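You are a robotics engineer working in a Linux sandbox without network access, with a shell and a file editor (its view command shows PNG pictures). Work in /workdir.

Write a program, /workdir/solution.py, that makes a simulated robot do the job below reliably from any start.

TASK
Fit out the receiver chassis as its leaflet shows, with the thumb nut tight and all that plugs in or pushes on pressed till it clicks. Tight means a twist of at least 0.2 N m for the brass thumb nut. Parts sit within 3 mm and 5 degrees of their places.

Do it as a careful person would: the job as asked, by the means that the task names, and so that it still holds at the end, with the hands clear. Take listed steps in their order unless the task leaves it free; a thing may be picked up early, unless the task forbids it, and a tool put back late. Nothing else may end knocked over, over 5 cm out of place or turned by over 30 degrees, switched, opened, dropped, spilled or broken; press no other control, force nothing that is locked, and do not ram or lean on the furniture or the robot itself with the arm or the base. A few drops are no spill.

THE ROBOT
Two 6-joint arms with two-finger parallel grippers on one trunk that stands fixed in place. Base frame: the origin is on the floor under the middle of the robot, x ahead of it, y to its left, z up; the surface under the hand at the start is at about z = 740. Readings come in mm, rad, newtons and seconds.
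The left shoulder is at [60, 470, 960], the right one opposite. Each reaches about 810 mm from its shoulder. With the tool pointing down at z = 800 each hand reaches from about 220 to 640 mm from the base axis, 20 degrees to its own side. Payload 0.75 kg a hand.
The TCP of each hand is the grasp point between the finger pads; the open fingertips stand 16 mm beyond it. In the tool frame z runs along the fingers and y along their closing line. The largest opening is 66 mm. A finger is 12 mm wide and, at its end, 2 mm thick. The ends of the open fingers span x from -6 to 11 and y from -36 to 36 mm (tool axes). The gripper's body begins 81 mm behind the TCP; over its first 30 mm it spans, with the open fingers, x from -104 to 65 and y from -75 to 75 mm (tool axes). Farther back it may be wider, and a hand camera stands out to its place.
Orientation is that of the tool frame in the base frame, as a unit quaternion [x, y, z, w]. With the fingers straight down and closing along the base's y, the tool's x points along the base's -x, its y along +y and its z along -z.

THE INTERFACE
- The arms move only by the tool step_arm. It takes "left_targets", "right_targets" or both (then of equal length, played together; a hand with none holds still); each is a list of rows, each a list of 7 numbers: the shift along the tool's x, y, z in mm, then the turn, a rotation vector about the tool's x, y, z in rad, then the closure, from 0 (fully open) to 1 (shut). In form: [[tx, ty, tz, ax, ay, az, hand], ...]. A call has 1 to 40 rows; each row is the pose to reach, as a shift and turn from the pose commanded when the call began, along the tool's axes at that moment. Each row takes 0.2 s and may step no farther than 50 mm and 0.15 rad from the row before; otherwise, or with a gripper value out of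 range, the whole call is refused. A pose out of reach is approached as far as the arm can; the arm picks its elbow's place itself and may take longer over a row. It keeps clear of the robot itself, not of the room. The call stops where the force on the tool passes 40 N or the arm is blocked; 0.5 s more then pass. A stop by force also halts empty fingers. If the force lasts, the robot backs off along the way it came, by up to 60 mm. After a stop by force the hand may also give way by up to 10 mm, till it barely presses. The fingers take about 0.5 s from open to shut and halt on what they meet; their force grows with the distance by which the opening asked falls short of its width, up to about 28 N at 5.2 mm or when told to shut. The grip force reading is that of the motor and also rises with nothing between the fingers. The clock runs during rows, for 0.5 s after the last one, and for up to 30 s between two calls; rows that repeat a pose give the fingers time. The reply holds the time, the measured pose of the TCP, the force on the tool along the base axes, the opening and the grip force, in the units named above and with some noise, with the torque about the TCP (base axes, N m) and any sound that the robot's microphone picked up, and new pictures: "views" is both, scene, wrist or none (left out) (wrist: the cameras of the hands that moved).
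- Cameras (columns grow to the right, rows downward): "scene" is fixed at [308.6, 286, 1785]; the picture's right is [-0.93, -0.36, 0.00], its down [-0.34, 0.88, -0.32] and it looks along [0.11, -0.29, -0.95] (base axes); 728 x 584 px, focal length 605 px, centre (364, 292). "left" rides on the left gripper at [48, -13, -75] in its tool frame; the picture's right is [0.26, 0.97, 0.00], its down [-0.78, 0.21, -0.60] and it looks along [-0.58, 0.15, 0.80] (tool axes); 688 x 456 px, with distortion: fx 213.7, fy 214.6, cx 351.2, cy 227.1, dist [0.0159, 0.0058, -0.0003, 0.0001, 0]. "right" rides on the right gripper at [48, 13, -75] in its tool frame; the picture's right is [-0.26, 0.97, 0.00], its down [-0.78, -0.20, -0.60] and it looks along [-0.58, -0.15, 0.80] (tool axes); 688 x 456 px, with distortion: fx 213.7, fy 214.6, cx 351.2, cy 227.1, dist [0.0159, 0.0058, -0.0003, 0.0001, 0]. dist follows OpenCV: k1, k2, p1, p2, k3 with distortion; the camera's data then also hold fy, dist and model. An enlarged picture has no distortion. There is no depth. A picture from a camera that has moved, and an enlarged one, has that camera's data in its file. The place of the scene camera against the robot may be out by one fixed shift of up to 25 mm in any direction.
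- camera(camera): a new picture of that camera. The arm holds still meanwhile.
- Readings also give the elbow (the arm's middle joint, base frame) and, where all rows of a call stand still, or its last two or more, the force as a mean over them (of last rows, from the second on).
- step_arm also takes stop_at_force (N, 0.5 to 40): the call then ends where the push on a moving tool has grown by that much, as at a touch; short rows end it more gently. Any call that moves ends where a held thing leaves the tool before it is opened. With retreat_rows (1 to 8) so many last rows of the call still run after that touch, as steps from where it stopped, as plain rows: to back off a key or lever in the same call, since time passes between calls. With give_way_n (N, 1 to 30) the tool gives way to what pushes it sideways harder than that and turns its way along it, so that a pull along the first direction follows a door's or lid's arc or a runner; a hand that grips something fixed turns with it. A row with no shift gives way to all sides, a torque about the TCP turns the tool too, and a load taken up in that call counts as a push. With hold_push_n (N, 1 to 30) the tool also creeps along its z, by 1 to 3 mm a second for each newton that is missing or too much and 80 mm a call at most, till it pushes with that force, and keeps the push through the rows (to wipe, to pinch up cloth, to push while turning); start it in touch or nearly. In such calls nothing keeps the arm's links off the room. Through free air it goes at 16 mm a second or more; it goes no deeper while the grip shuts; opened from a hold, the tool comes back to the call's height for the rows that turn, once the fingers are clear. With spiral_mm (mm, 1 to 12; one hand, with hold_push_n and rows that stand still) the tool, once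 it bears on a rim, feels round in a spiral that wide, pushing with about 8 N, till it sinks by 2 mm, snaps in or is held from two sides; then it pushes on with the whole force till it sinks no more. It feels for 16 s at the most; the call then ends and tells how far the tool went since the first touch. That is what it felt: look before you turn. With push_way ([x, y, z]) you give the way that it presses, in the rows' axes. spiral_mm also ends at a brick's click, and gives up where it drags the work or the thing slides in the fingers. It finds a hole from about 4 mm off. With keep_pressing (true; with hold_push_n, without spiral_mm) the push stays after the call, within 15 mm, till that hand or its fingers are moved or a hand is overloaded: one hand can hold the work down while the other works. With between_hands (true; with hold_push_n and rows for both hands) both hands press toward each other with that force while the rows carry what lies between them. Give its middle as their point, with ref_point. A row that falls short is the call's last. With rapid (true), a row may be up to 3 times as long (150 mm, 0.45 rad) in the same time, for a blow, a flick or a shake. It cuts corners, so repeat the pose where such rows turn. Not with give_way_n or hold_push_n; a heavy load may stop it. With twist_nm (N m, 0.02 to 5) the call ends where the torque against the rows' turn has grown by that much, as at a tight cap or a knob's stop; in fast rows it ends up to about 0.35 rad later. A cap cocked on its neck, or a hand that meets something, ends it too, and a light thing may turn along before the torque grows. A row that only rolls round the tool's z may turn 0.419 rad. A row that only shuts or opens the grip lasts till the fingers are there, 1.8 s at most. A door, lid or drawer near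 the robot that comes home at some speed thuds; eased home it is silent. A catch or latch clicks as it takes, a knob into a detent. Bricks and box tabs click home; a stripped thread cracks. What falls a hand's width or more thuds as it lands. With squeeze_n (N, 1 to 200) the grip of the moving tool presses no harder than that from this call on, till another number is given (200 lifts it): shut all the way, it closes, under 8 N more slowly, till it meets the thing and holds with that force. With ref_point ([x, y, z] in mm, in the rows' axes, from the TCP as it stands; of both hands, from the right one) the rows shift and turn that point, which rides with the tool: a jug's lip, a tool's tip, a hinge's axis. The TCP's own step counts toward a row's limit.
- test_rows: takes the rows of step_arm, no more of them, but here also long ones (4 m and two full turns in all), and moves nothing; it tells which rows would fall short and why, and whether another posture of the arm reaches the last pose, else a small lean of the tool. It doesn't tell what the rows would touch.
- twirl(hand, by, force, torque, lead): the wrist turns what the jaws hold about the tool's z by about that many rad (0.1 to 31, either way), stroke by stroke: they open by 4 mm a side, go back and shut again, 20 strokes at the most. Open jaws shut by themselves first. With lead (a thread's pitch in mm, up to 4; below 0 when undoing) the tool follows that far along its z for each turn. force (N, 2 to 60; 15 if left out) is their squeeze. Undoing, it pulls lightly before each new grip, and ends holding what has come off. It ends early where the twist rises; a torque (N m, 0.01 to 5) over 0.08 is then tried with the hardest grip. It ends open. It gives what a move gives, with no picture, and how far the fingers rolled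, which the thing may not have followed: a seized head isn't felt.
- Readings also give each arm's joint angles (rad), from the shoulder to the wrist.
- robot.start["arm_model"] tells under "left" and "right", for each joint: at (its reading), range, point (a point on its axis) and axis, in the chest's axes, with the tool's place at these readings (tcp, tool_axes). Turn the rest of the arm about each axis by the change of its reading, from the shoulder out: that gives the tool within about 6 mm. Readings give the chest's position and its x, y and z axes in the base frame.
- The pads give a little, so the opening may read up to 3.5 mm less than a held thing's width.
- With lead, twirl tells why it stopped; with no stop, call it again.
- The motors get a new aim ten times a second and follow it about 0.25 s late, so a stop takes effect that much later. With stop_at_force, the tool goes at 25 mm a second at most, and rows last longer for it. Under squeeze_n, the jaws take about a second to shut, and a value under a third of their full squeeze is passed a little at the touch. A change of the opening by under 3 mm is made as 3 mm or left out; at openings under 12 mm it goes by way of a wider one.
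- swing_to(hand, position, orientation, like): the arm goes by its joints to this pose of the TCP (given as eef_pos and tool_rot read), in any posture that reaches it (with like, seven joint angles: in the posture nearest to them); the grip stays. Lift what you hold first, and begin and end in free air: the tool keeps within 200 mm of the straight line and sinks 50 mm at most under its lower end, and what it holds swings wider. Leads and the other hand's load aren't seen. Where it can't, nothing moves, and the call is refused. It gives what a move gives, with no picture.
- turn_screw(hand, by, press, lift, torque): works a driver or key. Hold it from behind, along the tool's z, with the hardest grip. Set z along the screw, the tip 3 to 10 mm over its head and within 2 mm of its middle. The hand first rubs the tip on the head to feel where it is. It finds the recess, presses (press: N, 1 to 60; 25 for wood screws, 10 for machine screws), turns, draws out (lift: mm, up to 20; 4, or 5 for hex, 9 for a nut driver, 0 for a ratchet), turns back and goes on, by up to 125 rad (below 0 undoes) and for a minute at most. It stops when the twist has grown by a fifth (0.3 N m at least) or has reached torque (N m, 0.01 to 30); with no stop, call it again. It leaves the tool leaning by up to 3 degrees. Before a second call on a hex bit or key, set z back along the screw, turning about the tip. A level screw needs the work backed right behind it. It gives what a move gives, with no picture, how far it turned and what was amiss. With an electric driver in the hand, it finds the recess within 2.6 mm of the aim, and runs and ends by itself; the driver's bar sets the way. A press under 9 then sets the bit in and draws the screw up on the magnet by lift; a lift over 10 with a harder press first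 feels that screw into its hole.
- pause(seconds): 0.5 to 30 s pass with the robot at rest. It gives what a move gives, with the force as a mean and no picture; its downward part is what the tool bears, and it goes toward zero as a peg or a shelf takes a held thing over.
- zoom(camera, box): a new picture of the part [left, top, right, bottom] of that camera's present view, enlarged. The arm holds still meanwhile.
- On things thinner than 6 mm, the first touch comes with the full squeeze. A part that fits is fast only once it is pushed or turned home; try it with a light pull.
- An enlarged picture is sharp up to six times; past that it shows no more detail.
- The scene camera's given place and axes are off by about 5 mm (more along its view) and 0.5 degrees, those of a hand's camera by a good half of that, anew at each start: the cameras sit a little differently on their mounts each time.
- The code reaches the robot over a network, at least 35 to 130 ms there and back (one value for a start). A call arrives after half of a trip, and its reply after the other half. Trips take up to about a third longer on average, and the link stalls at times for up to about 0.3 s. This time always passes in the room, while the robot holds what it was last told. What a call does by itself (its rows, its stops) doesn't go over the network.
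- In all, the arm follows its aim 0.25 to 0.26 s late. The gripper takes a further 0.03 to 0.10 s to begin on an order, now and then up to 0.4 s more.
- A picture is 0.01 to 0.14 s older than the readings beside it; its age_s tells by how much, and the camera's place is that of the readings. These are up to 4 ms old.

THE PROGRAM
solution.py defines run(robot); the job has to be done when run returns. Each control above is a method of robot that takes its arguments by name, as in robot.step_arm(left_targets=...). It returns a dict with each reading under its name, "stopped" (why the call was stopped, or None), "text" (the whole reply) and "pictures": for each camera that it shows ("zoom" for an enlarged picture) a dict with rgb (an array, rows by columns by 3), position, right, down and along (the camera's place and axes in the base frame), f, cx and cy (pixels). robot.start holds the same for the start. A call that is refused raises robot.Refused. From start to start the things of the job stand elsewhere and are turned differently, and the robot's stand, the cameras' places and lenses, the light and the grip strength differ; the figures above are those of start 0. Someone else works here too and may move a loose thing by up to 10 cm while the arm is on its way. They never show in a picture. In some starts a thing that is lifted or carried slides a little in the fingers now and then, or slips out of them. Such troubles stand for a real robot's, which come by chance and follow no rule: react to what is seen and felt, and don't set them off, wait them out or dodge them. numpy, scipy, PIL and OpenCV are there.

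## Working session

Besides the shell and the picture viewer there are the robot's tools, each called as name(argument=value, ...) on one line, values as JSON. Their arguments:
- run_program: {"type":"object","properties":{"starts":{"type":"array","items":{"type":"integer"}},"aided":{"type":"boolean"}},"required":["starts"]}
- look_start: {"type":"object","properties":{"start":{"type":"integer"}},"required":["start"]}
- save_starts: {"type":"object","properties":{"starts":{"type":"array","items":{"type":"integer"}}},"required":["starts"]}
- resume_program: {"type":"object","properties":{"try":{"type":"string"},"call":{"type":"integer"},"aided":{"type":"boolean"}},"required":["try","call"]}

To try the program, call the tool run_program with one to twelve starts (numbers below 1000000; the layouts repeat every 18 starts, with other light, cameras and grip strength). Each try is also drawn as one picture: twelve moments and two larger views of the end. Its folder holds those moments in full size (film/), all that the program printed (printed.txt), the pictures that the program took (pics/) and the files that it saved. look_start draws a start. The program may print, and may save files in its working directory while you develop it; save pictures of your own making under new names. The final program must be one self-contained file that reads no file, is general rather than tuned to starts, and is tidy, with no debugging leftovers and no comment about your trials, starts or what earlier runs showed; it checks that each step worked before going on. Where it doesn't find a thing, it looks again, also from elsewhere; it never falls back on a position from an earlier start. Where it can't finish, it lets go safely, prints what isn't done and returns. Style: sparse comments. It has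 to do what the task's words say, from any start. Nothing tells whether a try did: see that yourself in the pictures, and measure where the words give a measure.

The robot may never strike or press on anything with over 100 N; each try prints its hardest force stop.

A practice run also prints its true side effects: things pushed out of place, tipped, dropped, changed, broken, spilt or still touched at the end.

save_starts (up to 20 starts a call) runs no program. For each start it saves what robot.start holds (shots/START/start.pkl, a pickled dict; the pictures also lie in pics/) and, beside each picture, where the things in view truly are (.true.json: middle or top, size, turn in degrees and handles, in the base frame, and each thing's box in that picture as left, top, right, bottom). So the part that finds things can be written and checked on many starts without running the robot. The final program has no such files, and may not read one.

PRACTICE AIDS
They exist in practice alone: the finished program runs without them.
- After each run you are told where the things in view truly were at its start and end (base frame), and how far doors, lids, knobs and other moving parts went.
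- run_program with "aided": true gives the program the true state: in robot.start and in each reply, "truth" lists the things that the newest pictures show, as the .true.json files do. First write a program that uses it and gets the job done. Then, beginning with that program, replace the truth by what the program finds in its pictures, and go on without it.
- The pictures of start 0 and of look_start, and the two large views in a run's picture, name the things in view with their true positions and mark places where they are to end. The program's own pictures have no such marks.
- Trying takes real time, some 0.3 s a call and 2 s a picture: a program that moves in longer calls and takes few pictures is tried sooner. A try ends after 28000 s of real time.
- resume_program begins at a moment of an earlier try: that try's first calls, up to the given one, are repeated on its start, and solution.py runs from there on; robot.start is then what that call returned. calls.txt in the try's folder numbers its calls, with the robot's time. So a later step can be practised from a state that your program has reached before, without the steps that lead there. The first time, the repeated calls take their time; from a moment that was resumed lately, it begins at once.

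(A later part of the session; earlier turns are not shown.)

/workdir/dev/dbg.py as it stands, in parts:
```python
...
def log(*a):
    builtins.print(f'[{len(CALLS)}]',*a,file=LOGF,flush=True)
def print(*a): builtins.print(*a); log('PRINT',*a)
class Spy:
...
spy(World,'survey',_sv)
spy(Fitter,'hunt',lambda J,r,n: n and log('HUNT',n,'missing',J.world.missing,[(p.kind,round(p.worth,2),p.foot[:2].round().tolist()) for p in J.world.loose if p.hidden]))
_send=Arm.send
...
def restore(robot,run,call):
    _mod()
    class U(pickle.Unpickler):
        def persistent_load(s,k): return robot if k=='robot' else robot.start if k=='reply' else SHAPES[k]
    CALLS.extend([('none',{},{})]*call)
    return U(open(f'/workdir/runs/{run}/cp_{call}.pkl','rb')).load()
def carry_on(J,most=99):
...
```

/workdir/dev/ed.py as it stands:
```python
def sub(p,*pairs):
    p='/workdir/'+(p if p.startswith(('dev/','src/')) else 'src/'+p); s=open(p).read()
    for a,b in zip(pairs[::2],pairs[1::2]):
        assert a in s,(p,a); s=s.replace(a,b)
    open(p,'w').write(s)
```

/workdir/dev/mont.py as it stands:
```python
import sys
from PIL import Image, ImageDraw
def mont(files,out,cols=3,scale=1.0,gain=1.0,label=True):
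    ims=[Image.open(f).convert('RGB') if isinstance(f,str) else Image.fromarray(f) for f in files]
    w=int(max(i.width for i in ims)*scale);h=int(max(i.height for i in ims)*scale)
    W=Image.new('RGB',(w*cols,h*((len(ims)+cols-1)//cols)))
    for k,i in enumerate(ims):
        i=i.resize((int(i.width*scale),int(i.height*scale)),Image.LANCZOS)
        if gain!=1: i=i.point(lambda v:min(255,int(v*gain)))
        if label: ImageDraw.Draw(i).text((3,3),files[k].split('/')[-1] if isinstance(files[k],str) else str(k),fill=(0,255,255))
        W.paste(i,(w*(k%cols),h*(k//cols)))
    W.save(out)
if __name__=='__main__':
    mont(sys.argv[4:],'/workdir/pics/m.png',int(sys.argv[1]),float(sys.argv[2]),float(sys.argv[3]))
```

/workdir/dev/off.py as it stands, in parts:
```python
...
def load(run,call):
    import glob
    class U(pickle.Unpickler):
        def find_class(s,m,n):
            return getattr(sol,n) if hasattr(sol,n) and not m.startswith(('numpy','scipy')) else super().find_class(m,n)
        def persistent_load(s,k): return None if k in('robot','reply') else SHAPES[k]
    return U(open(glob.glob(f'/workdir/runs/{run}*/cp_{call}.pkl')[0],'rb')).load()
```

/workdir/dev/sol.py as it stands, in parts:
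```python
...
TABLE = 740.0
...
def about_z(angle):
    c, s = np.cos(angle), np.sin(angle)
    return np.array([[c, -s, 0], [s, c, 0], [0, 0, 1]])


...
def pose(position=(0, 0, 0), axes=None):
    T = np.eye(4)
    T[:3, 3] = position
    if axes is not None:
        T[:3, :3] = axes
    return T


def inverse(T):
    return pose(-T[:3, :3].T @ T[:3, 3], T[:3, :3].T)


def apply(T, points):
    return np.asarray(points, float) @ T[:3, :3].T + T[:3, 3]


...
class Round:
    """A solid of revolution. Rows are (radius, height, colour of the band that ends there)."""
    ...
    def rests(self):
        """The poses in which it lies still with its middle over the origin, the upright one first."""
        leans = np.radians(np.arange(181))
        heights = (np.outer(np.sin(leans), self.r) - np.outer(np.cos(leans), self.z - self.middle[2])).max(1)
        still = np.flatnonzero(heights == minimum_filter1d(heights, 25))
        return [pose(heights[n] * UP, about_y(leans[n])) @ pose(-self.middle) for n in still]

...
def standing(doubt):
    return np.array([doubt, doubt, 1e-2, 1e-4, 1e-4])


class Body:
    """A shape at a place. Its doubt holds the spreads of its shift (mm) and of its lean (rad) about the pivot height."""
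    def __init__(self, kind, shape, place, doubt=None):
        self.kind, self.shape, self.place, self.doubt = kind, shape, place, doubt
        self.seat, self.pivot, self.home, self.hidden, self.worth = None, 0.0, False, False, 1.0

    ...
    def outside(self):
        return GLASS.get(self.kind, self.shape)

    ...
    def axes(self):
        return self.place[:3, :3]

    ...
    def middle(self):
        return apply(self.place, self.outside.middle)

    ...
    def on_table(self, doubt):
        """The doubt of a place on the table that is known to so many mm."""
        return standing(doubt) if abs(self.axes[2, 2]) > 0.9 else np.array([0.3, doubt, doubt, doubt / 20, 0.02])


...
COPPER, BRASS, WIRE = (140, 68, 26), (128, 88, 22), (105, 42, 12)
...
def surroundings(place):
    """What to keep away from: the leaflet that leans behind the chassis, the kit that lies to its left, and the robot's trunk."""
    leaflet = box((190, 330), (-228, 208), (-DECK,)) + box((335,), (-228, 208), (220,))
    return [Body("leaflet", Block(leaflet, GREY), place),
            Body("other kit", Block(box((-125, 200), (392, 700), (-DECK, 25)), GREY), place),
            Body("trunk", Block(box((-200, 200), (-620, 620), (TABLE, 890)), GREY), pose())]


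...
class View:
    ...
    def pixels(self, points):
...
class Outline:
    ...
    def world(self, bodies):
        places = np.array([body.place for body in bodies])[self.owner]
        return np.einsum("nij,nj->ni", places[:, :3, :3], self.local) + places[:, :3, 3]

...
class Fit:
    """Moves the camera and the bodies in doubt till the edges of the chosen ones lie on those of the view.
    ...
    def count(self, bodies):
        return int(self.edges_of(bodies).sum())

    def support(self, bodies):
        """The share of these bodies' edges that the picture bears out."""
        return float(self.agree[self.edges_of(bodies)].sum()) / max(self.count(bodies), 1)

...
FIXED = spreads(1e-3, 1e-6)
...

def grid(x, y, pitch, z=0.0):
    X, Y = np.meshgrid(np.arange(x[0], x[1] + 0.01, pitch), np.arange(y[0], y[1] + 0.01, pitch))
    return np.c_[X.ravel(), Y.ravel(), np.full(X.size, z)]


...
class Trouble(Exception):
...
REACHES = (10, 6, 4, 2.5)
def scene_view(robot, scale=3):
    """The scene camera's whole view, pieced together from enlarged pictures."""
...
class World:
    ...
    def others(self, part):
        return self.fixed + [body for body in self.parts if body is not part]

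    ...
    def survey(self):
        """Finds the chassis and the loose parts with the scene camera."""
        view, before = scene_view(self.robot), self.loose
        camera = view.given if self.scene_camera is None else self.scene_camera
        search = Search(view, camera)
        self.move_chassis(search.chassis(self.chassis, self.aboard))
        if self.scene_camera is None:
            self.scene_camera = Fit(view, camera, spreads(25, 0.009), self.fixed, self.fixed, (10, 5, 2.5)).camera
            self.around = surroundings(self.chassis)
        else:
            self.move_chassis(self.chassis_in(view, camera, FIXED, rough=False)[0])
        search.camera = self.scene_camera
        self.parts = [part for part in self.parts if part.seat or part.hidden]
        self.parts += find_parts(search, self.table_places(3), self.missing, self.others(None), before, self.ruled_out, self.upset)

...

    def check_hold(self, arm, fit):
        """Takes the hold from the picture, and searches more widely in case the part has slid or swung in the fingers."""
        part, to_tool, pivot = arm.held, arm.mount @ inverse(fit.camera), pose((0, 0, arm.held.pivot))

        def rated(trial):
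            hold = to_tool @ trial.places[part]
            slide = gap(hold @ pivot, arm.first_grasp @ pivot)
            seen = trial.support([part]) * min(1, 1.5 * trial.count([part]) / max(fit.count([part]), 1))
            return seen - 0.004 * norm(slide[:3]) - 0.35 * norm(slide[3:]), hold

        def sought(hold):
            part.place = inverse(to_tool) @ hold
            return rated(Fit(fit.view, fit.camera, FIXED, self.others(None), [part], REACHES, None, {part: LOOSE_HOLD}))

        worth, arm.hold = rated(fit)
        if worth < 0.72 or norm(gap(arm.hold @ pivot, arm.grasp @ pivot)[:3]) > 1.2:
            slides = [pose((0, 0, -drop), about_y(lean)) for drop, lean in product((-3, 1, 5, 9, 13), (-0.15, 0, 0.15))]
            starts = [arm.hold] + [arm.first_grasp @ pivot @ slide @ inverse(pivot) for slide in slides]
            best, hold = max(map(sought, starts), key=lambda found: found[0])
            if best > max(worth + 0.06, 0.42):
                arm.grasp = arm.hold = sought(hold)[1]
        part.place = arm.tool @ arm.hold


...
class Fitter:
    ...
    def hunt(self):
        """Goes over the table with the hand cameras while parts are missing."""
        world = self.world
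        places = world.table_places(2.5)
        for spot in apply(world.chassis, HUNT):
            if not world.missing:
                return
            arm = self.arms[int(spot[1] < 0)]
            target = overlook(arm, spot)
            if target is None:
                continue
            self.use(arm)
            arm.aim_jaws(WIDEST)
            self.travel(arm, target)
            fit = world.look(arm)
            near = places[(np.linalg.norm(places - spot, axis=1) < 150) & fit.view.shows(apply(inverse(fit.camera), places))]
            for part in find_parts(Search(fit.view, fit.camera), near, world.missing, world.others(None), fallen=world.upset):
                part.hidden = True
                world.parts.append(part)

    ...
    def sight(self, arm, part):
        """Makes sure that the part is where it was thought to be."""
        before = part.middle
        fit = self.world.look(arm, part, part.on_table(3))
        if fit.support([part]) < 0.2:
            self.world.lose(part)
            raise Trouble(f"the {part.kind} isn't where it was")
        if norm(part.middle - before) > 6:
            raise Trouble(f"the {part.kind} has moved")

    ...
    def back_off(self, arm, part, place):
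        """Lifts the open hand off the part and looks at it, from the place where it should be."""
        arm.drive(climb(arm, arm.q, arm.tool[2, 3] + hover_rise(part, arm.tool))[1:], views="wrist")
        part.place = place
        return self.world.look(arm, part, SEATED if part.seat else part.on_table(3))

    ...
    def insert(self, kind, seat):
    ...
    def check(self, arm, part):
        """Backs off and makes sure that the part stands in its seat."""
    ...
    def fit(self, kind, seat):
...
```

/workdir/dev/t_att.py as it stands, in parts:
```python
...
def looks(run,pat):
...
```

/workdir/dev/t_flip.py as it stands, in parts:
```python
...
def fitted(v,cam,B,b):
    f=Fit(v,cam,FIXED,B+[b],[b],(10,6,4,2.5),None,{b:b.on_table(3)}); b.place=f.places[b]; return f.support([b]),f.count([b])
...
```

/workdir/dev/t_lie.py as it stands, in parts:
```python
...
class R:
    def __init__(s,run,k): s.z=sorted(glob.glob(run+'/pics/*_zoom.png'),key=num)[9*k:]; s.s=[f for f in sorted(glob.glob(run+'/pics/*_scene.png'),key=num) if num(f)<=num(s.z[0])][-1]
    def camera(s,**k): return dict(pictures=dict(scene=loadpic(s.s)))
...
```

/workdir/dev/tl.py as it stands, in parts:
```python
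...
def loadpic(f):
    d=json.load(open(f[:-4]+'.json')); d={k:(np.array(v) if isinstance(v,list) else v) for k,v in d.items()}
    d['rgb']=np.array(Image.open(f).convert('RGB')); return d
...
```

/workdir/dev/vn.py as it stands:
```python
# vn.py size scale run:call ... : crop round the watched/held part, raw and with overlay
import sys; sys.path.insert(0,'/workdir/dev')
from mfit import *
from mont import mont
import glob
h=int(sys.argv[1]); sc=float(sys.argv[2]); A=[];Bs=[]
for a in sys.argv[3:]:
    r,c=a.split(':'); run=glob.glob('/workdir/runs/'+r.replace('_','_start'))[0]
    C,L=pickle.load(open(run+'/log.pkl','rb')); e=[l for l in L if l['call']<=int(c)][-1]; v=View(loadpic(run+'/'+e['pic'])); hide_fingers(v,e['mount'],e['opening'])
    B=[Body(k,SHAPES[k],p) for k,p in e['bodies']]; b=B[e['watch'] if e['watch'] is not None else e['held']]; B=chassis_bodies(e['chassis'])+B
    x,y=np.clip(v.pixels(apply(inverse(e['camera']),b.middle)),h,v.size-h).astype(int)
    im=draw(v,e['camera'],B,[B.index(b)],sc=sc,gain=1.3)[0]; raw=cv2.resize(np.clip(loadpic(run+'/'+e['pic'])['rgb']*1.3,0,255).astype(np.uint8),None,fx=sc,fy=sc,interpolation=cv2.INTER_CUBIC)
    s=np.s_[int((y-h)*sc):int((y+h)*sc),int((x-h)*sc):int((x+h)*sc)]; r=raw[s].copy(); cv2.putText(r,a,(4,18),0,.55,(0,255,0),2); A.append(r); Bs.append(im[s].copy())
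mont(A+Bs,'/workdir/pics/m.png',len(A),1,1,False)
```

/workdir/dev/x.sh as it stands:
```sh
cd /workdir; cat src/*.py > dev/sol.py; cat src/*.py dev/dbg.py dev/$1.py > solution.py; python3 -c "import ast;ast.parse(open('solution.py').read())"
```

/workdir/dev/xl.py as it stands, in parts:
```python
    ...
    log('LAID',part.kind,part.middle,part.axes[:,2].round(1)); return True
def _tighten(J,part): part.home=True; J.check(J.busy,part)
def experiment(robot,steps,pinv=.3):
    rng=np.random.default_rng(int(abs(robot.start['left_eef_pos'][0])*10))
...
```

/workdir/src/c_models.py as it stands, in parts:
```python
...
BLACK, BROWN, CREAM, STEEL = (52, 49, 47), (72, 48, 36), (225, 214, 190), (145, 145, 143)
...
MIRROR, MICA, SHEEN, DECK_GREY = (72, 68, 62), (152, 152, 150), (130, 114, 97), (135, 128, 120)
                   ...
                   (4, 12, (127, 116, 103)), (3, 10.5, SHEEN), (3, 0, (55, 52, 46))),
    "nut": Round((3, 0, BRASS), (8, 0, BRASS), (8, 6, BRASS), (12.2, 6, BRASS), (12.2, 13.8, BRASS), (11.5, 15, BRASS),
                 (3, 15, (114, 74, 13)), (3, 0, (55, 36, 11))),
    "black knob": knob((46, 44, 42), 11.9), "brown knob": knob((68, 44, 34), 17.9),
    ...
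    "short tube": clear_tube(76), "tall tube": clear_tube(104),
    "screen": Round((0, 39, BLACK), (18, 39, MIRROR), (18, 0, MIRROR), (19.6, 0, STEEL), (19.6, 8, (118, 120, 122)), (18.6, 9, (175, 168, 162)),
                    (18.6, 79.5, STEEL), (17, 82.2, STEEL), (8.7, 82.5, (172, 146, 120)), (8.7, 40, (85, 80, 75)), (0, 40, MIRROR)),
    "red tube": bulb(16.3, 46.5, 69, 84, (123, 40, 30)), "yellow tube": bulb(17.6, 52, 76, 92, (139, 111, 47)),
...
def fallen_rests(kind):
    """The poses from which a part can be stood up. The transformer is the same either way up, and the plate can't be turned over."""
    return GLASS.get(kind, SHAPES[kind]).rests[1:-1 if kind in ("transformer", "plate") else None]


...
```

View /workdir/pics/m.png

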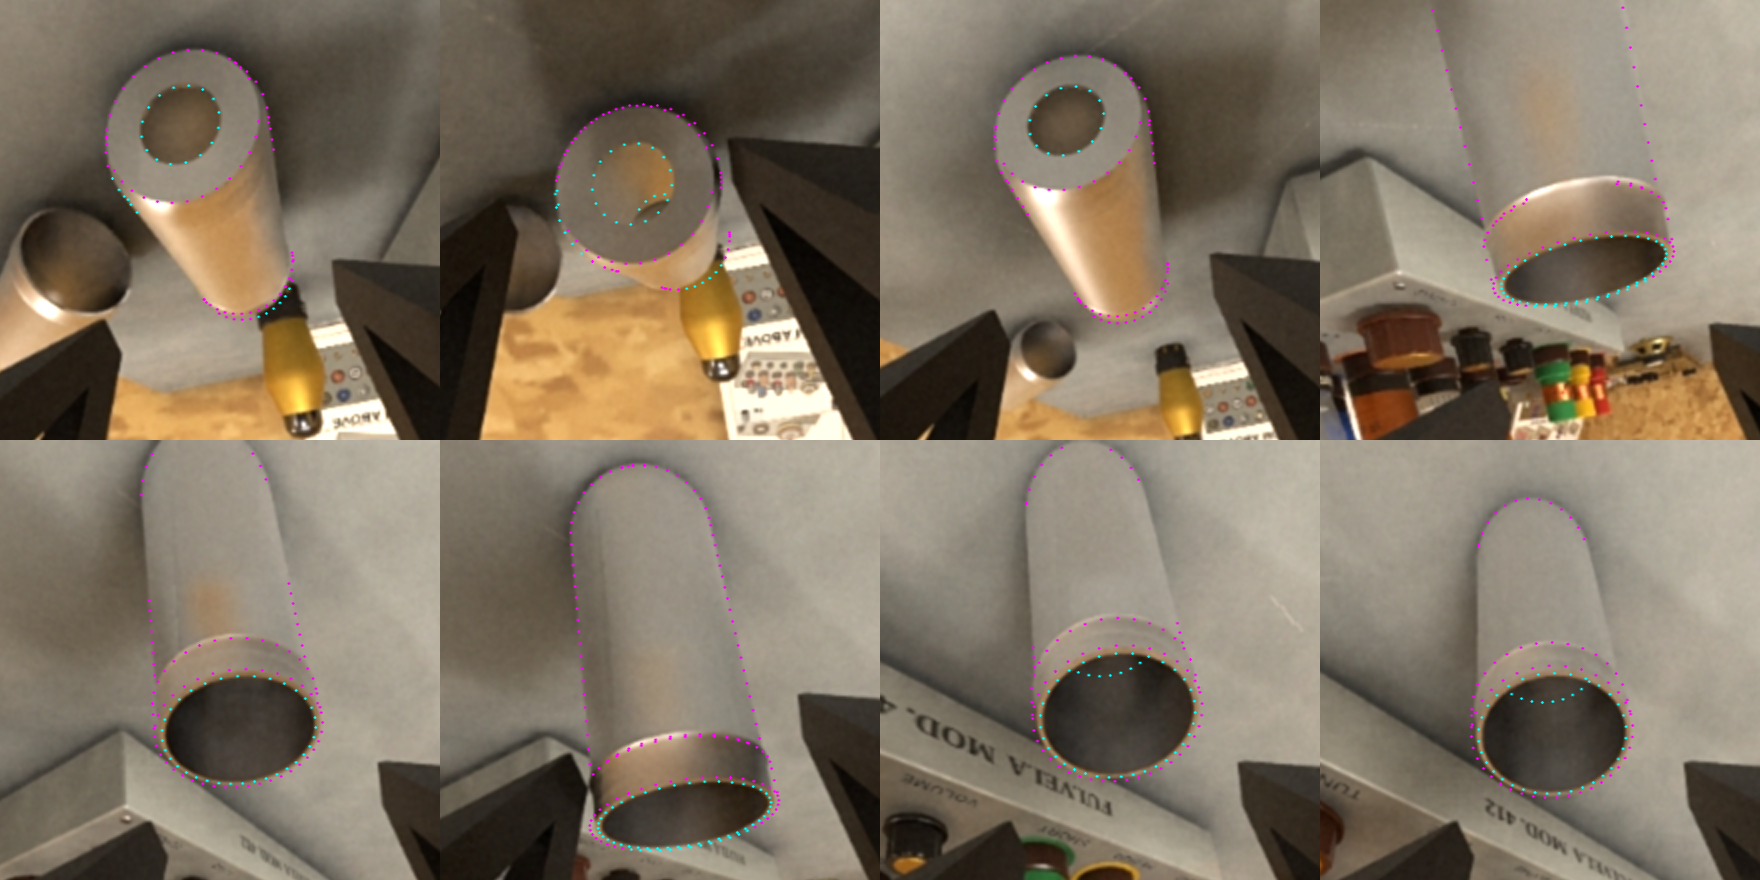

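```bash
cd /workdir; python3 - <<'E'
import sys; sys.path.insert(0,'dev')
from ed import sub
sub('c_models.py','''Round((0, 39, BLACK), (18, 39, MIRROR), (18, 0, MIRROR), (19.6, 0, STEEL), (19.6, 8, (118, 120, 122)), (18.6, 9, (175, 168, 162)),
                    (18.6, 79.5, STEEL), (17, 82.2, STEEL), (8.7, 82.5, (172, 146, 120)), (8.7, 40, (85, 80, 75)), (0, 40, MIRROR)),''',
'''Round((0, 39, BLACK), (17.8, 39, BLACK), (17.8, 0, MIRROR), (18.6, 0, STEEL), (19.6, 1.4, STEEL), (19.6, 8, (118, 120, 122)),
                    (18.6, 9, (175, 168, 162)), (18.6, 79.5, STEEL), (17, 82.2, STEEL), (8.7, 82.5, (172, 146, 120)),
                    (8.7, 40, (85, 80, 75)), (0, 40, MIRROR)),''')
E
cat src/*.py > dev/sol.py; cd dev; export OMP_NUM_THREADS=1; (python3 t_flip.py . 035_start1 035_start3 033_start36 033_start43 > /tmp/a1 2>&1 & python3 t_flip.py . 035_start4 035_start2 033_start50 > /tmp/a2 2>&1; wait); cat /tmp/a1 /tmp/a2 | wc -l; cat /tmp/a1 /tmp/a2 | python3 -c "
import sys,re,collections
D=collections.defaultdict(list)
for l in sys.stdin:
    m=re.match(r'(\S+) (\d+) (.*) z(\S+) own (\S+)/(\d+) riv (\S+)/(\d+)',l)
    if not m: print(l); continue
    D[m[3],m[4].replace('-0','0')].append((float(m[7])-float(m[5]),float(m[5]),m[1],m[2]))
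for k in sorted(D):
    v=sorted(D[k],reverse=True); print(k,len(v),'median own %.2f'%sorted(x[1] for x in v)[len(v)//2],' '.join('%+.2f(%.2f %s:%s)'%x for x in v if x[0]>-.02)[:900])
"
```

```text
845
('black knob', '-1') 2 median own 0.70 
('black knob', '0') 30 median own 0.79 +0.18(0.26 t2:346) +0.01(0.56 t2:344)
('black knob', '1') 54 median own 0.91 +0.09(0.35 t2:360) +0.08(0.33 t2:364) +0.07(0.35 t2:362)
('brown knob', '0') 12 median own 0.83 
('brown knob', '1') 26 median own 0.91 
('capacitor', '-1') 3 median own 0.84 
('capacitor', '0') 20 median own 0.71 +0.04(0.17 t1:650) +0.02(0.34 t2:884)
('capacitor', '1') 29 median own 0.70 
('copper can', '-1') 3 median own 0.74 
('copper can', '0') 27 median own 0.71 +0.04(0.22 t4:852)
('copper can', '1') 55 median own 0.77 
('green coil', '0') 6 median own 0.79 
('green coil', '1') 26 median own 0.73 
('nut', '-1') 5 median own 0.48 +0.33(0.28 t3:145) +0.20(0.30 t3:139) +0.04(0.48 t2:177)
('nut', '0') 12 median own 0.51 +0.09(0.65 t2:189) +0.03(0.33 t1:133) +0.00(0.34 t3:162)
('nut', '1') 28 median own 0.55 +0.26(0.36 t3:178) +0.20(0.32 t3:181) +0.19(0.47 t3:179) +0.17(0.27 t2:160) +0.15(0.07 t4:198) +0.11(0.12 t3:124) +0.06(0.21 t3:123) +0.00(0.01 t1:169)
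('plate', '1') 14 median own 0.59 
('red coil', '0') 9 median own 0.63 
('red coil', '1') 33 median own 0.67 +0.00(0.00 36:543)
('red tube', '0') 12 median own 0.71 
('red tube', '1') 26 median own 0.75 
('screen', '-1') 18 median own 0.29 +0.01(0.29 t4:1467) +0.01(0.22 t2:1772) +0.01(0.20 t2:1751) -0.01(0.37 t2:1686) -0.02(0.25 t2:1732) -0.02(0.18 t4:1470)
('screen', '0') 35 median own 0.33 +0.44(0.37 t1:995) +0.42(0.33 t1:982) +0.15(0.54 t1:996) +0.13(0.40 t4:1207) +0.12(0.33 t1:984) +0.05(0.41 t2:1587) +0.05(0.16 t4:1409) +0.04(0.25 t1:963) +0.04(0.56 t2:1206) +0.04(0.55 t1:999) +0.03(0.18 t4:1162) +0.02(0.30 t2:1589) +0.02(0.18 t4:1426) +0.01(0.53 t2:1207) +0.01(0.26 t1:965) -0.01(0.40 t3:1059) -0.02(0.21 t4:1206)
('screen', '1') 82 median own 0.50 +0.23(0.45 t1:1694) +0.20(0.43 t4:1315) +0.19(0.46 t1:1555) +0.17(0.47 t1:1767) +0.17(0.46 t1:1867) +0.17(0.46 t1:1347) +0.17(0.44 t1:1011) +0.16(0.41 t1:1012) +0.15(0.50 t1:1014) +0.15(0.39 t2:1435) +0.15(0.45 t2:1526) +0.15(0.45 t2:1323) +0.14(0.44 t1:1553) +0.13(0.52 t2:1250) +0.12(0.44 t1:1866) +0.12(0.44 t1:1401) +0.12(0.42 t2:1370) +0.12(0.52 t1:1183) +0.12(0.49 t2:1387) +0.12(0.49 t1:1418) +0.12(0.47 t2:1248) +0.12(0.39 t2:1524) +0.11(0.44 t1:1539) +0.11(0.44 t1:1346) +0.11(0.43 t1:1181) +0.11(0.42 t4:1226) +0.11(0.47 t1:1766) +0.10(0.42 t2:1494) +0.09(0.44 t2:1306) +0.09(0.43 t4:1314) +0.09(0.50 t1:1752) +0.07(0.48 t1:1852) +0.07(0.45 t1:1693) +0.06(0.48 t1:1332) +0.06(0.47 t1:1679) +0.06(0.44 t1:1415) +0.06(0.40 t2:1385) +0.06(0.53 t2:1452) +0.05(0.48 t2:1450) +0.05(0.48 t2:1321) +0.03(0.59 t2:1606) +0.03(0.49 t2:1509) +0.03(0.46 t2:1670) +0.00(0.52 t2:1610) +0.00(0.27 t4:1392) 
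('short tube', '0') 24 median own 0.64 +0.01(0.12 t3:920)
('short tube', '1') 52 median own 0.79 
('tall tube', '0') 12 median own 0.58 +0.02(0.13 t4:1589)
('tall tube', '1') 23 median own 0.76 
('transformer', '0') 11 median own 0.73 +0.01(0.68 t2:50)
('transformer', '1') 29 median own 0.68 -0.01(0.40 t4:26) -0.02(0.57 t3:61)
('voltage plug', '0') 12 median own 0.72 
('voltage plug', '1') 26 median own 0.76 
('yellow coil', '-1') 3 median own 0.42 
('yellow coil', '0') 19 median own 0.72 +0.08(0.16 t2:670)
('yellow coil', '1') 26 median own 0.55 
('yellow tube', '0') 15 median own 0.64 
('yellow tube', '1') 26 median own 0.69 
```

```bash
cd /workdir; cat > dev/t_nut.py <<'E'
from t_flip import *
import sol
D=[]
for run,bad in (('035_start1',(169,)),('035_start2',(160,)),('035_start4',(198,)),('033_start36',()),('033_start43',()),('033_start50',()),('033_start44',()),('033_start49',()),('033_start37',()),('033_start39',())):
    for e,v,b,B in looks(run,'nut'):
        if e['call'] not in bad and e['call']<400: D.append((run[-2:],e['call'],e['camera'],v,b,B))
print(len(D))
def model(rb=8,zr=6,R=12.2,zc=13.8,rt=11.5,h=15,rh=3,side=BRASS,top=(114,74,13)):
    return Round((rh,0,BRASS),(rb,0,top),(rb,zr,side),(R,zr,side),(R,zc,side),(rt,h,side),(rh,h,top),(rh,0,(55,36,11)))
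def score(verbose=False,**k):
    m=model(**k); out=[]
    for r,c,cam,v,b,B in D:
        place=b.place.copy()
        if b.axes[2,2]<-.9: place[2,3]=TABLE+m.height
        o=Body('nut',m,place); out.append(fitted(v,cam,B,o)[0])
    out=np.array(out); z=np.array([round(d[4].axes[2,2]) for d in D])
    print(k,'up %.3f (min %.2f) side %.3f inv %.3f'%(out[z==1].mean(),out[z==1].min(),out[z==0].mean(),out[z==-1].mean()),flush=True)
    if verbose: print([(d[0],d[1],round(o,2)) for d,o in zip(D,out)])
if __name__=='__main__':
    score(True)
    for k in (dict(zr=7),dict(zr=7.5),dict(zr=7,h=14.5,zc=13.5),dict(zr=7,R=11.9),dict(zr=7,rb=7.5),dict(zr=7,rb=7),dict(zr=7,rh=2.6),dict(zr=7,rt=11),dict(zr=7,side=(100,72,20)),dict(zr=7,side=(100,72,20),top=(150,98,20))): score(**k)
E
cd dev; OMP_NUM_THREADS=1 python3 t_nut.py
```

```text
45
{} up 0.595 (min 0.40) side 0.559 inv 0.601
[('t1', 123, np.float64(0.51)), ('t1', 125, np.float64(0.4)), ('t1', 133, np.float64(0.33)), ('t1', 148, np.float64(0.73)), ('t1', 150, np.float64(0.48)), ('t1', 165, np.float64(0.8)), ('t1', 184, np.float64(0.64)), ('t1', 187, np.float64(0.66)), ('t2', 123, np.float64(0.55)), ('t2', 125, np.float64(0.61)), ('t2', 133, np.float64(0.68)), ('t2', 135, np.float64(0.5)), ('t2', 137, np.float64(0.49)), ('t2', 145, np.float64(0.68)), ('t2', 175, np.float64(0.64)), ('t2', 177, np.float64(0.48)), ('t2', 189, np.float64(0.64)), ('t2', 190, np.float64(0.63)), ('t2', 191, np.float64(0.55)), ('t2', 209, np.float64(0.48)), ('t2', 211, np.float64(0.68)), ('t2', 212, np.float64(0.59)), ('t4', 144, np.float64(0.67)), ('t4', 145, np.float64(0.68)), ('t4', 161, np.float64(0.68)), ('t4', 162, np.float64(0.49)), ('36', 71, np.float64(0.59)), ('36', 72, np.float64(0.41)), ('43', 75, np.float64(0.61)), ('43', 76, np.float64(0.7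)), ('50', 97, np.float64(0.64)), ('50', 98, np.float64(0.48)), ('44', 65, np.float64(0.6)), ('44', 66, np.float64(0.49)), ('44', 83, np.float64(0.67)), ('44', 85, np.float64(0.57)), ('44', 100, np.float64(0.4)), ('44', 115, np.float64(0.75)), ('44', 117, np.float64(0.75)), ('49', 111, np.float64(0.75)), ('49', 112, np.float64(0.52)), ('37', 69, np.float64(0.65)), ('37', 70, np.float64(0.7)), ('39', 68, np.float64(0.43)), ('39', 70, np.float64(0.47))]
{'zr': 7} up 0.573 (min 0.34) side 0.529 inv 0.579
{'zr': 7.5} up 0.561 (min 0.32) side 0.522 inv 0.578
{'zr': 7, 'h': 14.5, 'zc': 13.5} up 0.546 (min 0.35) side 0.536 inv 0.588
{'zr': 7, 'R': 11.9} up 0.512 (min 0.34) side 0.496 inv 0.571
{'zr': 7, 'rb': 7.5} up 0.581 (min 0.35) side 0.550 inv 0.582
{'zr': 7, 'rb': 7} up 0.581 (min 0.34) side 0.551 inv 0.554
{'zr': 7, 'rh': 2.6} up 0.544 (min 0.34) side 0.526 inv 0.554
{'zr': 7, 'rt': 11} up 0.534 (min 0.31) side 0.518 inv 0.583
{'zr': 7, 'side': (100, 72, 20)} up 0.552 (min 0.31) side 0.524 inv 0.579
{'zr': 7, 'side': (100, 72, 20), 'top': (150, 98, 20)} up 0.581 (min 0.40) side 0.519 inv 0.553
```

```bash
cd /workdir/dev; cat > /tmp/n2.py <<'E'
import sys; sys.path.insert(0,'/workdir/dev')
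from t_nut import *
for k in (dict(R=12.5),dict(R=12.5,rt=11.9),dict(R=12.5,zr=7),dict(R=12.5,zr=7,rt=11.8,rh=3.2),dict(rh=3.3),dict(zr=5.5),dict(top=(150,98,20)),dict(R=12.5,zr=6.5,rt=11.8,top=(150,98,20)),dict(R=12.5,zr=6.5,rt=11.8,top=(150,98,20),side=(110,76,16))): score(**k)
E
OMP_NUM_THREADS=1 python3 /tmp/n2.py; cd ..; python3 dev/vn.py 70 2 035_3:123 035_3:139 035_3:145 035_3:162 035_3:178 035_3:181 035_1:125 033_39:68
```

```text
45
{'R': 12.5} up 0.557 (min 0.34) side 0.571 inv 0.586
{'R': 12.5, 'rt': 11.9} up 0.591 (min 0.34) side 0.567 inv 0.581
{'R': 12.5, 'zr': 7} up 0.542 (min 0.29) side 0.538 inv 0.576
{'R': 12.5, 'zr': 7, 'rt': 11.8, 'rh': 3.2} up 0.588 (min 0.31) side 0.531 inv 0.575
{'rh': 3.3} up 0.581 (min 0.37) side 0.555 inv 0.615
{'zr': 5.5} up 0.591 (min 0.39) side 0.584 inv 0.614
{'top': (150, 98, 20)} up 0.602 (min 0.41) side 0.614 inv 0.601
{'R': 12.5, 'zr': 6.5, 'rt': 11.8, 'top': (150, 98, 20)} up 0.613 (min 0.35) side 0.564 inv 0.579
{'R': 12.5, 'zr': 6.5, 'rt': 11.8, 'top': (150, 98, 20), 'side': (110, 76, 16)} up 0.609 (min 0.35) side 0.548 inv 0.538
```

View /workdir/pics/m.png

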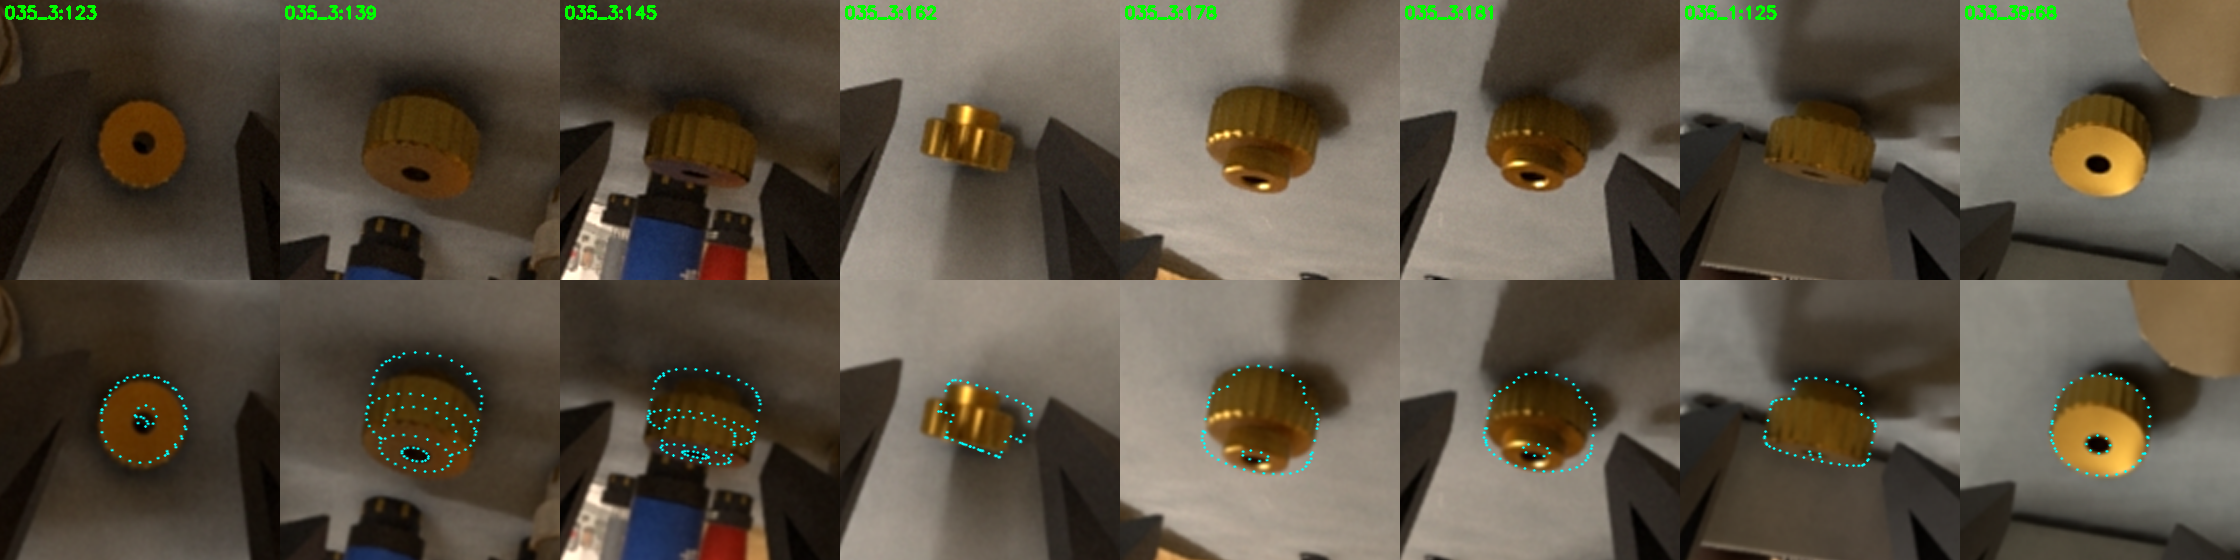

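```bash
cd /workdir; python3 - <<'E'
import sys; sys.path.insert(0,'dev')
from ed import sub
sub('c_models.py','''    "nut": Round((3, 0, BRASS), (8, 0, BRASS), (8, 6, BRASS), (12.2, 6, BRASS), (12.2, 13.8, BRASS), (11.5, 15, BRASS),
                 (3, 15, (114, 74, 13)), (3, 0, (55, 36, 11))),''','''    "nut": Round((3, 0, BRASS), (8, 0, BRASS), (8, 5.8, BRASS), (12.2, 5.8, BRASS), (12.2, 13.8, BRASS), (11.5, 15, BRASS),
                 (3, 15, (136, 88, 17)), (3, 0, (55, 36, 11))),''')
sub('e_find.py','''def grid(x, y''','''def other_poses(part):
    """The other ways in which the part could rest on the same spot."""
    yaw = np.arctan2(part.axes[1, 2], part.axes[0, 2])
    places = [pose((*part.middle[:2], TABLE), about_z(yaw + by)) @ rest for rest in part.outside.rests[:1] + fallen_rests(part.kind)
              for by in np.radians(np.arange(0, 360, 30 if abs(rest[2, 2]) < 0.9 else 360))]
    return [Body(part.kind, part.shape, place) for place in places if place[:3, 2] @ part.axes[:, 2] < 0.95]


def grid(x, y''')
E
cat src/*.py > dev/sol.py; cat > dev/t_riv.py <<'E'
from t_flip import *
if __name__=='__main__':
  for run in sys.argv[2:]:
    for e,v,b,B in looks(run,sys.argv[1]):
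        s0=fitted(v,e['camera'],B,b)
        if s0[0]>.62: continue
        t=time.process_time(); R=[(*fitted(v,e['camera'],B,r),r) for r in other_poses(b)]
        if not R: continue
        s,n,r=max(R,key=lambda x:x[0]*min(1,1.3*x[1]/max(s0[1],40)))
        print(run[-2:],e['call'],b.kind,'z%.0f'%b.axes[2,2],'own %.2f/%d riv %.2f/%d'%(*s0,s*min(1,1.3*n/max(s0[1],40)),n),'z%.0f dot %.1f'%(r.axes[2,2],r.axes[:,2]@b.axes[:,2]),'%.1fs'%(time.process_time()-t),flush=True)
E
cd dev; export OMP_NUM_THREADS=1; (python3 t_riv.py . 035_start1 035_start3 033_start36 033_start43 > /tmp/a1 2>&1 & python3 t_riv.py . 035_start4 035_start2 033_start50 > /tmp/a2 2>&1; wait); cat /tmp/a1 /tmp/a2 | wc -l; tail -2 /tmp/a1; cat /tmp/a1 /tmp/a2 | python3 -c "
import sys,re,collections
D=collections.defaultdict(list)
for l in sys.stdin:
    m=re.match(r'(\S+) (\d+) (.*) z(\S+) own (\S+)/(\d+) riv (\S+)/(\d+) z(\S+) dot (\S+)',l)
    if not m: print(l); continue
    D[m[3],m[4].replace('-0','0')].append((float(m[7])-float(m[5]),float(m[5]),m[1],m[2],m[9].replace('-0','0'),m[10]))
for k in sorted(D):
    v=sorted(D[k],reverse=True); print(k,len(v),' '.join('%+.2f(%.2f %s:%s z%s %s)'%x for x in v if x[0]>.02 and x[0]+x[1]>.36 and not(k==('screen','1') and x[4]=='-1'))[:1000])
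"
```

```text
238
43 663 yellow tube z1 own 0.40/78 riv 0.18/51 z0 dot 0.1 0.2s
43 664 yellow tube z1 own 0.55/125 riv 0.19/91 z0 dot 0.1 0.3s
('black knob', '-1') 1 +0.13(0.38 t2:330 z0 0.2)
('black knob', '0') 4 +0.40(0.26 t2:346 z0 0.1) +0.26(0.56 t2:344 z0 0.0) +0.23(0.61 t2:345 z0 0.1)
('black knob', '1') 4 +0.47(0.35 t2:362 z0 -0.2) +0.41(0.45 t2:494 z0 -0.2) +0.30(0.35 t2:360 z0 -0.1) +0.30(0.33 t2:364 z0 -0.2)
('capacitor', '-1') 1 
('capacitor', '0') 5 +0.03(0.34 t2:884 z0 -1.0)
('capacitor', '1') 5 
('copper can', '0') 2 
('green coil', '1') 1 
('nut', '-1') 3 +0.19(0.29 t3:145 z1 -1.0) +0.15(0.30 t3:139 z1 -1.0) +0.07(0.47 t2:177 z1 -1.0)
('nut', '0') 8 +0.09(0.35 t1:133 z1 0.7) +0.05(0.34 t3:162 z1 -0.7)
('nut', '1') 21 +0.32(0.31 t3:178 z-1 -1.0) +0.28(0.26 t3:181 z-1 -1.0) +0.27(0.40 t3:179 z-1 -1.0) +0.19(0.25 t2:160 z-1 -1.0)
('red coil', '0') 2 
('red coil', '1') 9 
('screen', '-1') 18 
('screen', '0') 30 +0.44(0.37 t1:995 z0 -1.0) +0.42(0.33 t1:982 z0 -1.0) +0.14(0.54 t1:996 z0 -1.0) +0.14(0.40 t4:1207 z0 -1.0) +0.14(0.33 t1:984 z0 -1.0) +0.05(0.41 t2:1587 z0 -1.0) +0.04(0.55 t1:999 z0 -1.0) +0.03(0.56 t2:1206 z0 -1.0) +0.02(0.53 t2:1207 z0 -1.0)
('screen', '1') 58 
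('short tube', '0') 6 
('short tube', '1') 2 
('tall tube', '0') 7 
('tall tube', '1') 1 
('transformer', '0') 1 
('transformer', '1') 6 
('voltage plug', '0') 2 
('yellow coil', '-1') 3 
('yellow coil', '0') 5 +0.23(0.18 t3:455 z0 1.0)
('yellow coil', '1') 21 
('yellow tube', '0') 5 
('yellow tube', '1') 7 
```

```bash
cd /workdir; python3 - <<'E'
import sys; sys.path.insert(0,'dev')
from ed import sub
sub('i_world.py','''    def check_hold(self, arm, fit):''','''    def rests_otherwise(self, part, fit):
        """Whether the picture shows the loose part in another pose than was thought. If so, it is given that pose."""
        def rated(body):
            trial = Fit(fit.view, fit.camera, FIXED, self.others(part) + [body], [body], REACHES, None, {body: body.on_table(3)})
            return trial.support([body]) * min(1, 1.3 * trial.count([body]) / max(fit.count([part]), 40)), trial.places[body]

        worth, place = max(map(rated, other_poses(part)), key=lambda found: found[0], default=(0, None))
        if worth < max(fit.support([part]) + 0.08, 0.42):
            return False
        part.place, part.sighted = place, True
        part.doubt = part.on_table(1)
        return True

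    def check_hold(self, arm, fit):''','part.seat or part.hidden','part.seat or part.sighted')
sub('b_shapes.py','self.home, self.hidden, self.worth','self.home, self.sighted, self.worth')
sub('k_job.py','part.hidden = True','part.sighted = True','''        if fit.support([part]) < 0.2:
''','''        if self.world.upset and fit.support([part]) < 0.62 and self.world.rests_otherwise(part, fit):
            raise Trouble(f"the {part.kind} doesn't lie as it seemed to")
        if fit.support([part]) < 0.2:
''')
sub('dev/dbg.py','if p.hidden','if p.sighted')
sub('dev/off.py',"    return U(open(glob.glob(f'/workdir/runs/{run}*/cp_{call}.pkl')[0],'rb')).load()","""    J=U(open(glob.glob(f'/workdir/runs/{run}*/cp_{call}.pkl')[0],'rb')).load()
    for p in J.world.parts: p.__dict__.setdefault('sighted',p.__dict__.get('hidden',False))
    J.world.around=surroundings(J.world.chassis); J.world.__dict__.setdefault('upset',False)
    return J""")
sub('dev/dbg.py',"    return U(open(f'/workdir/runs/{run}/cp_{call}.pkl','rb')).load()","""    J=U(open(f'/workdir/runs/{run}/cp_{call}.pkl','rb')).load()
    for p in J.world.parts: p.__dict__.setdefault('sighted',p.__dict__.get('hidden',False))
    J.world.around=surroundings(J.world.chassis); J.world.__dict__.setdefault('upset',False)
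    return J""")
sub('dev/xl.py',"def _tighten(J,part): part.home=True; J.check(J.busy,part)","""def _tighten(J,part):
    J.back_off(J.busy,part,part.place); part.home=True; part.doubt=standing(1)""")
E
cat src/*.py > dev/sol.py; cat > dev/vs.py <<'E'
# scene mosaic at call: vs.py RUN call [x0,x1,y0,y1 px]
import sys,glob; sys.path.insert(0,'/workdir/dev')
from mfit import *
import sol
num=lambda f:int(f.split('/')[-1].split('_')[0])
class R:
    def __init__(s,run,k): s.z=sorted(glob.glob(run+'/pics/*_zoom.png'),key=num)[9*k:]; s.s=[f for f in sorted(glob.glob(run+'/pics/*_scene.png'),key=num) if num(f)<=num(s.z[0])][-1]
    def camera(s,**k): return dict(pictures=dict(scene=loadpic(s.s)))
    def zoom(s,**k): return dict(pictures=dict(zoom=loadpic(s.z.pop(0))))
def index(run,call): return [int(l[1:l.index(']')]) for l in open(f'/workdir/runs/{run}/log.txt') if 'SURVEY' in l].index(call)
def view(run,call): return sol.scene_view(R('/workdir/runs/'+run,index(run,call)))
if __name__=='__main__':
    from mont import mont
    ims=[]
    for a in sys.argv[1:]:
        run,call=a.replace('_','_start').split(':'); v=view(run,int(call))
        px=v.pixels(apply(inverse(v.given),[(x,y,TABLE) for x in (290,800) for y in (-360,400)])).astype(int); lo=np.maximum(px.min(0),0); hi=px.max(0)
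        im=np.clip(v.rgb[lo[1]:hi[1],lo[0]:hi[0]]*1.2,0,255).astype(np.uint8); ims.append(cv2.resize(im,(1000,1000*im.shape[0]//im.shape[1]),interpolation=cv2.INTER_AREA))
    h=min(i.shape[0] for i in ims); mont([i[:h] for i in ims],'/workdir/pics/m.png',2,1,1,False)
E
grep -h "LAID tall\|LAID red tube\|LAID yellow tube" runs/035_start2/log.txt; python3 dev/vs.py 035_2:1855 035_4:1190
```

```text
[1825] LAID yellow tube [ 358.  -134.4  757. ] [-1.  -0.   0.1]
[1843] LAID red tube [496.2 270.3 756.2] [-0.7  0.7  0. ]
```

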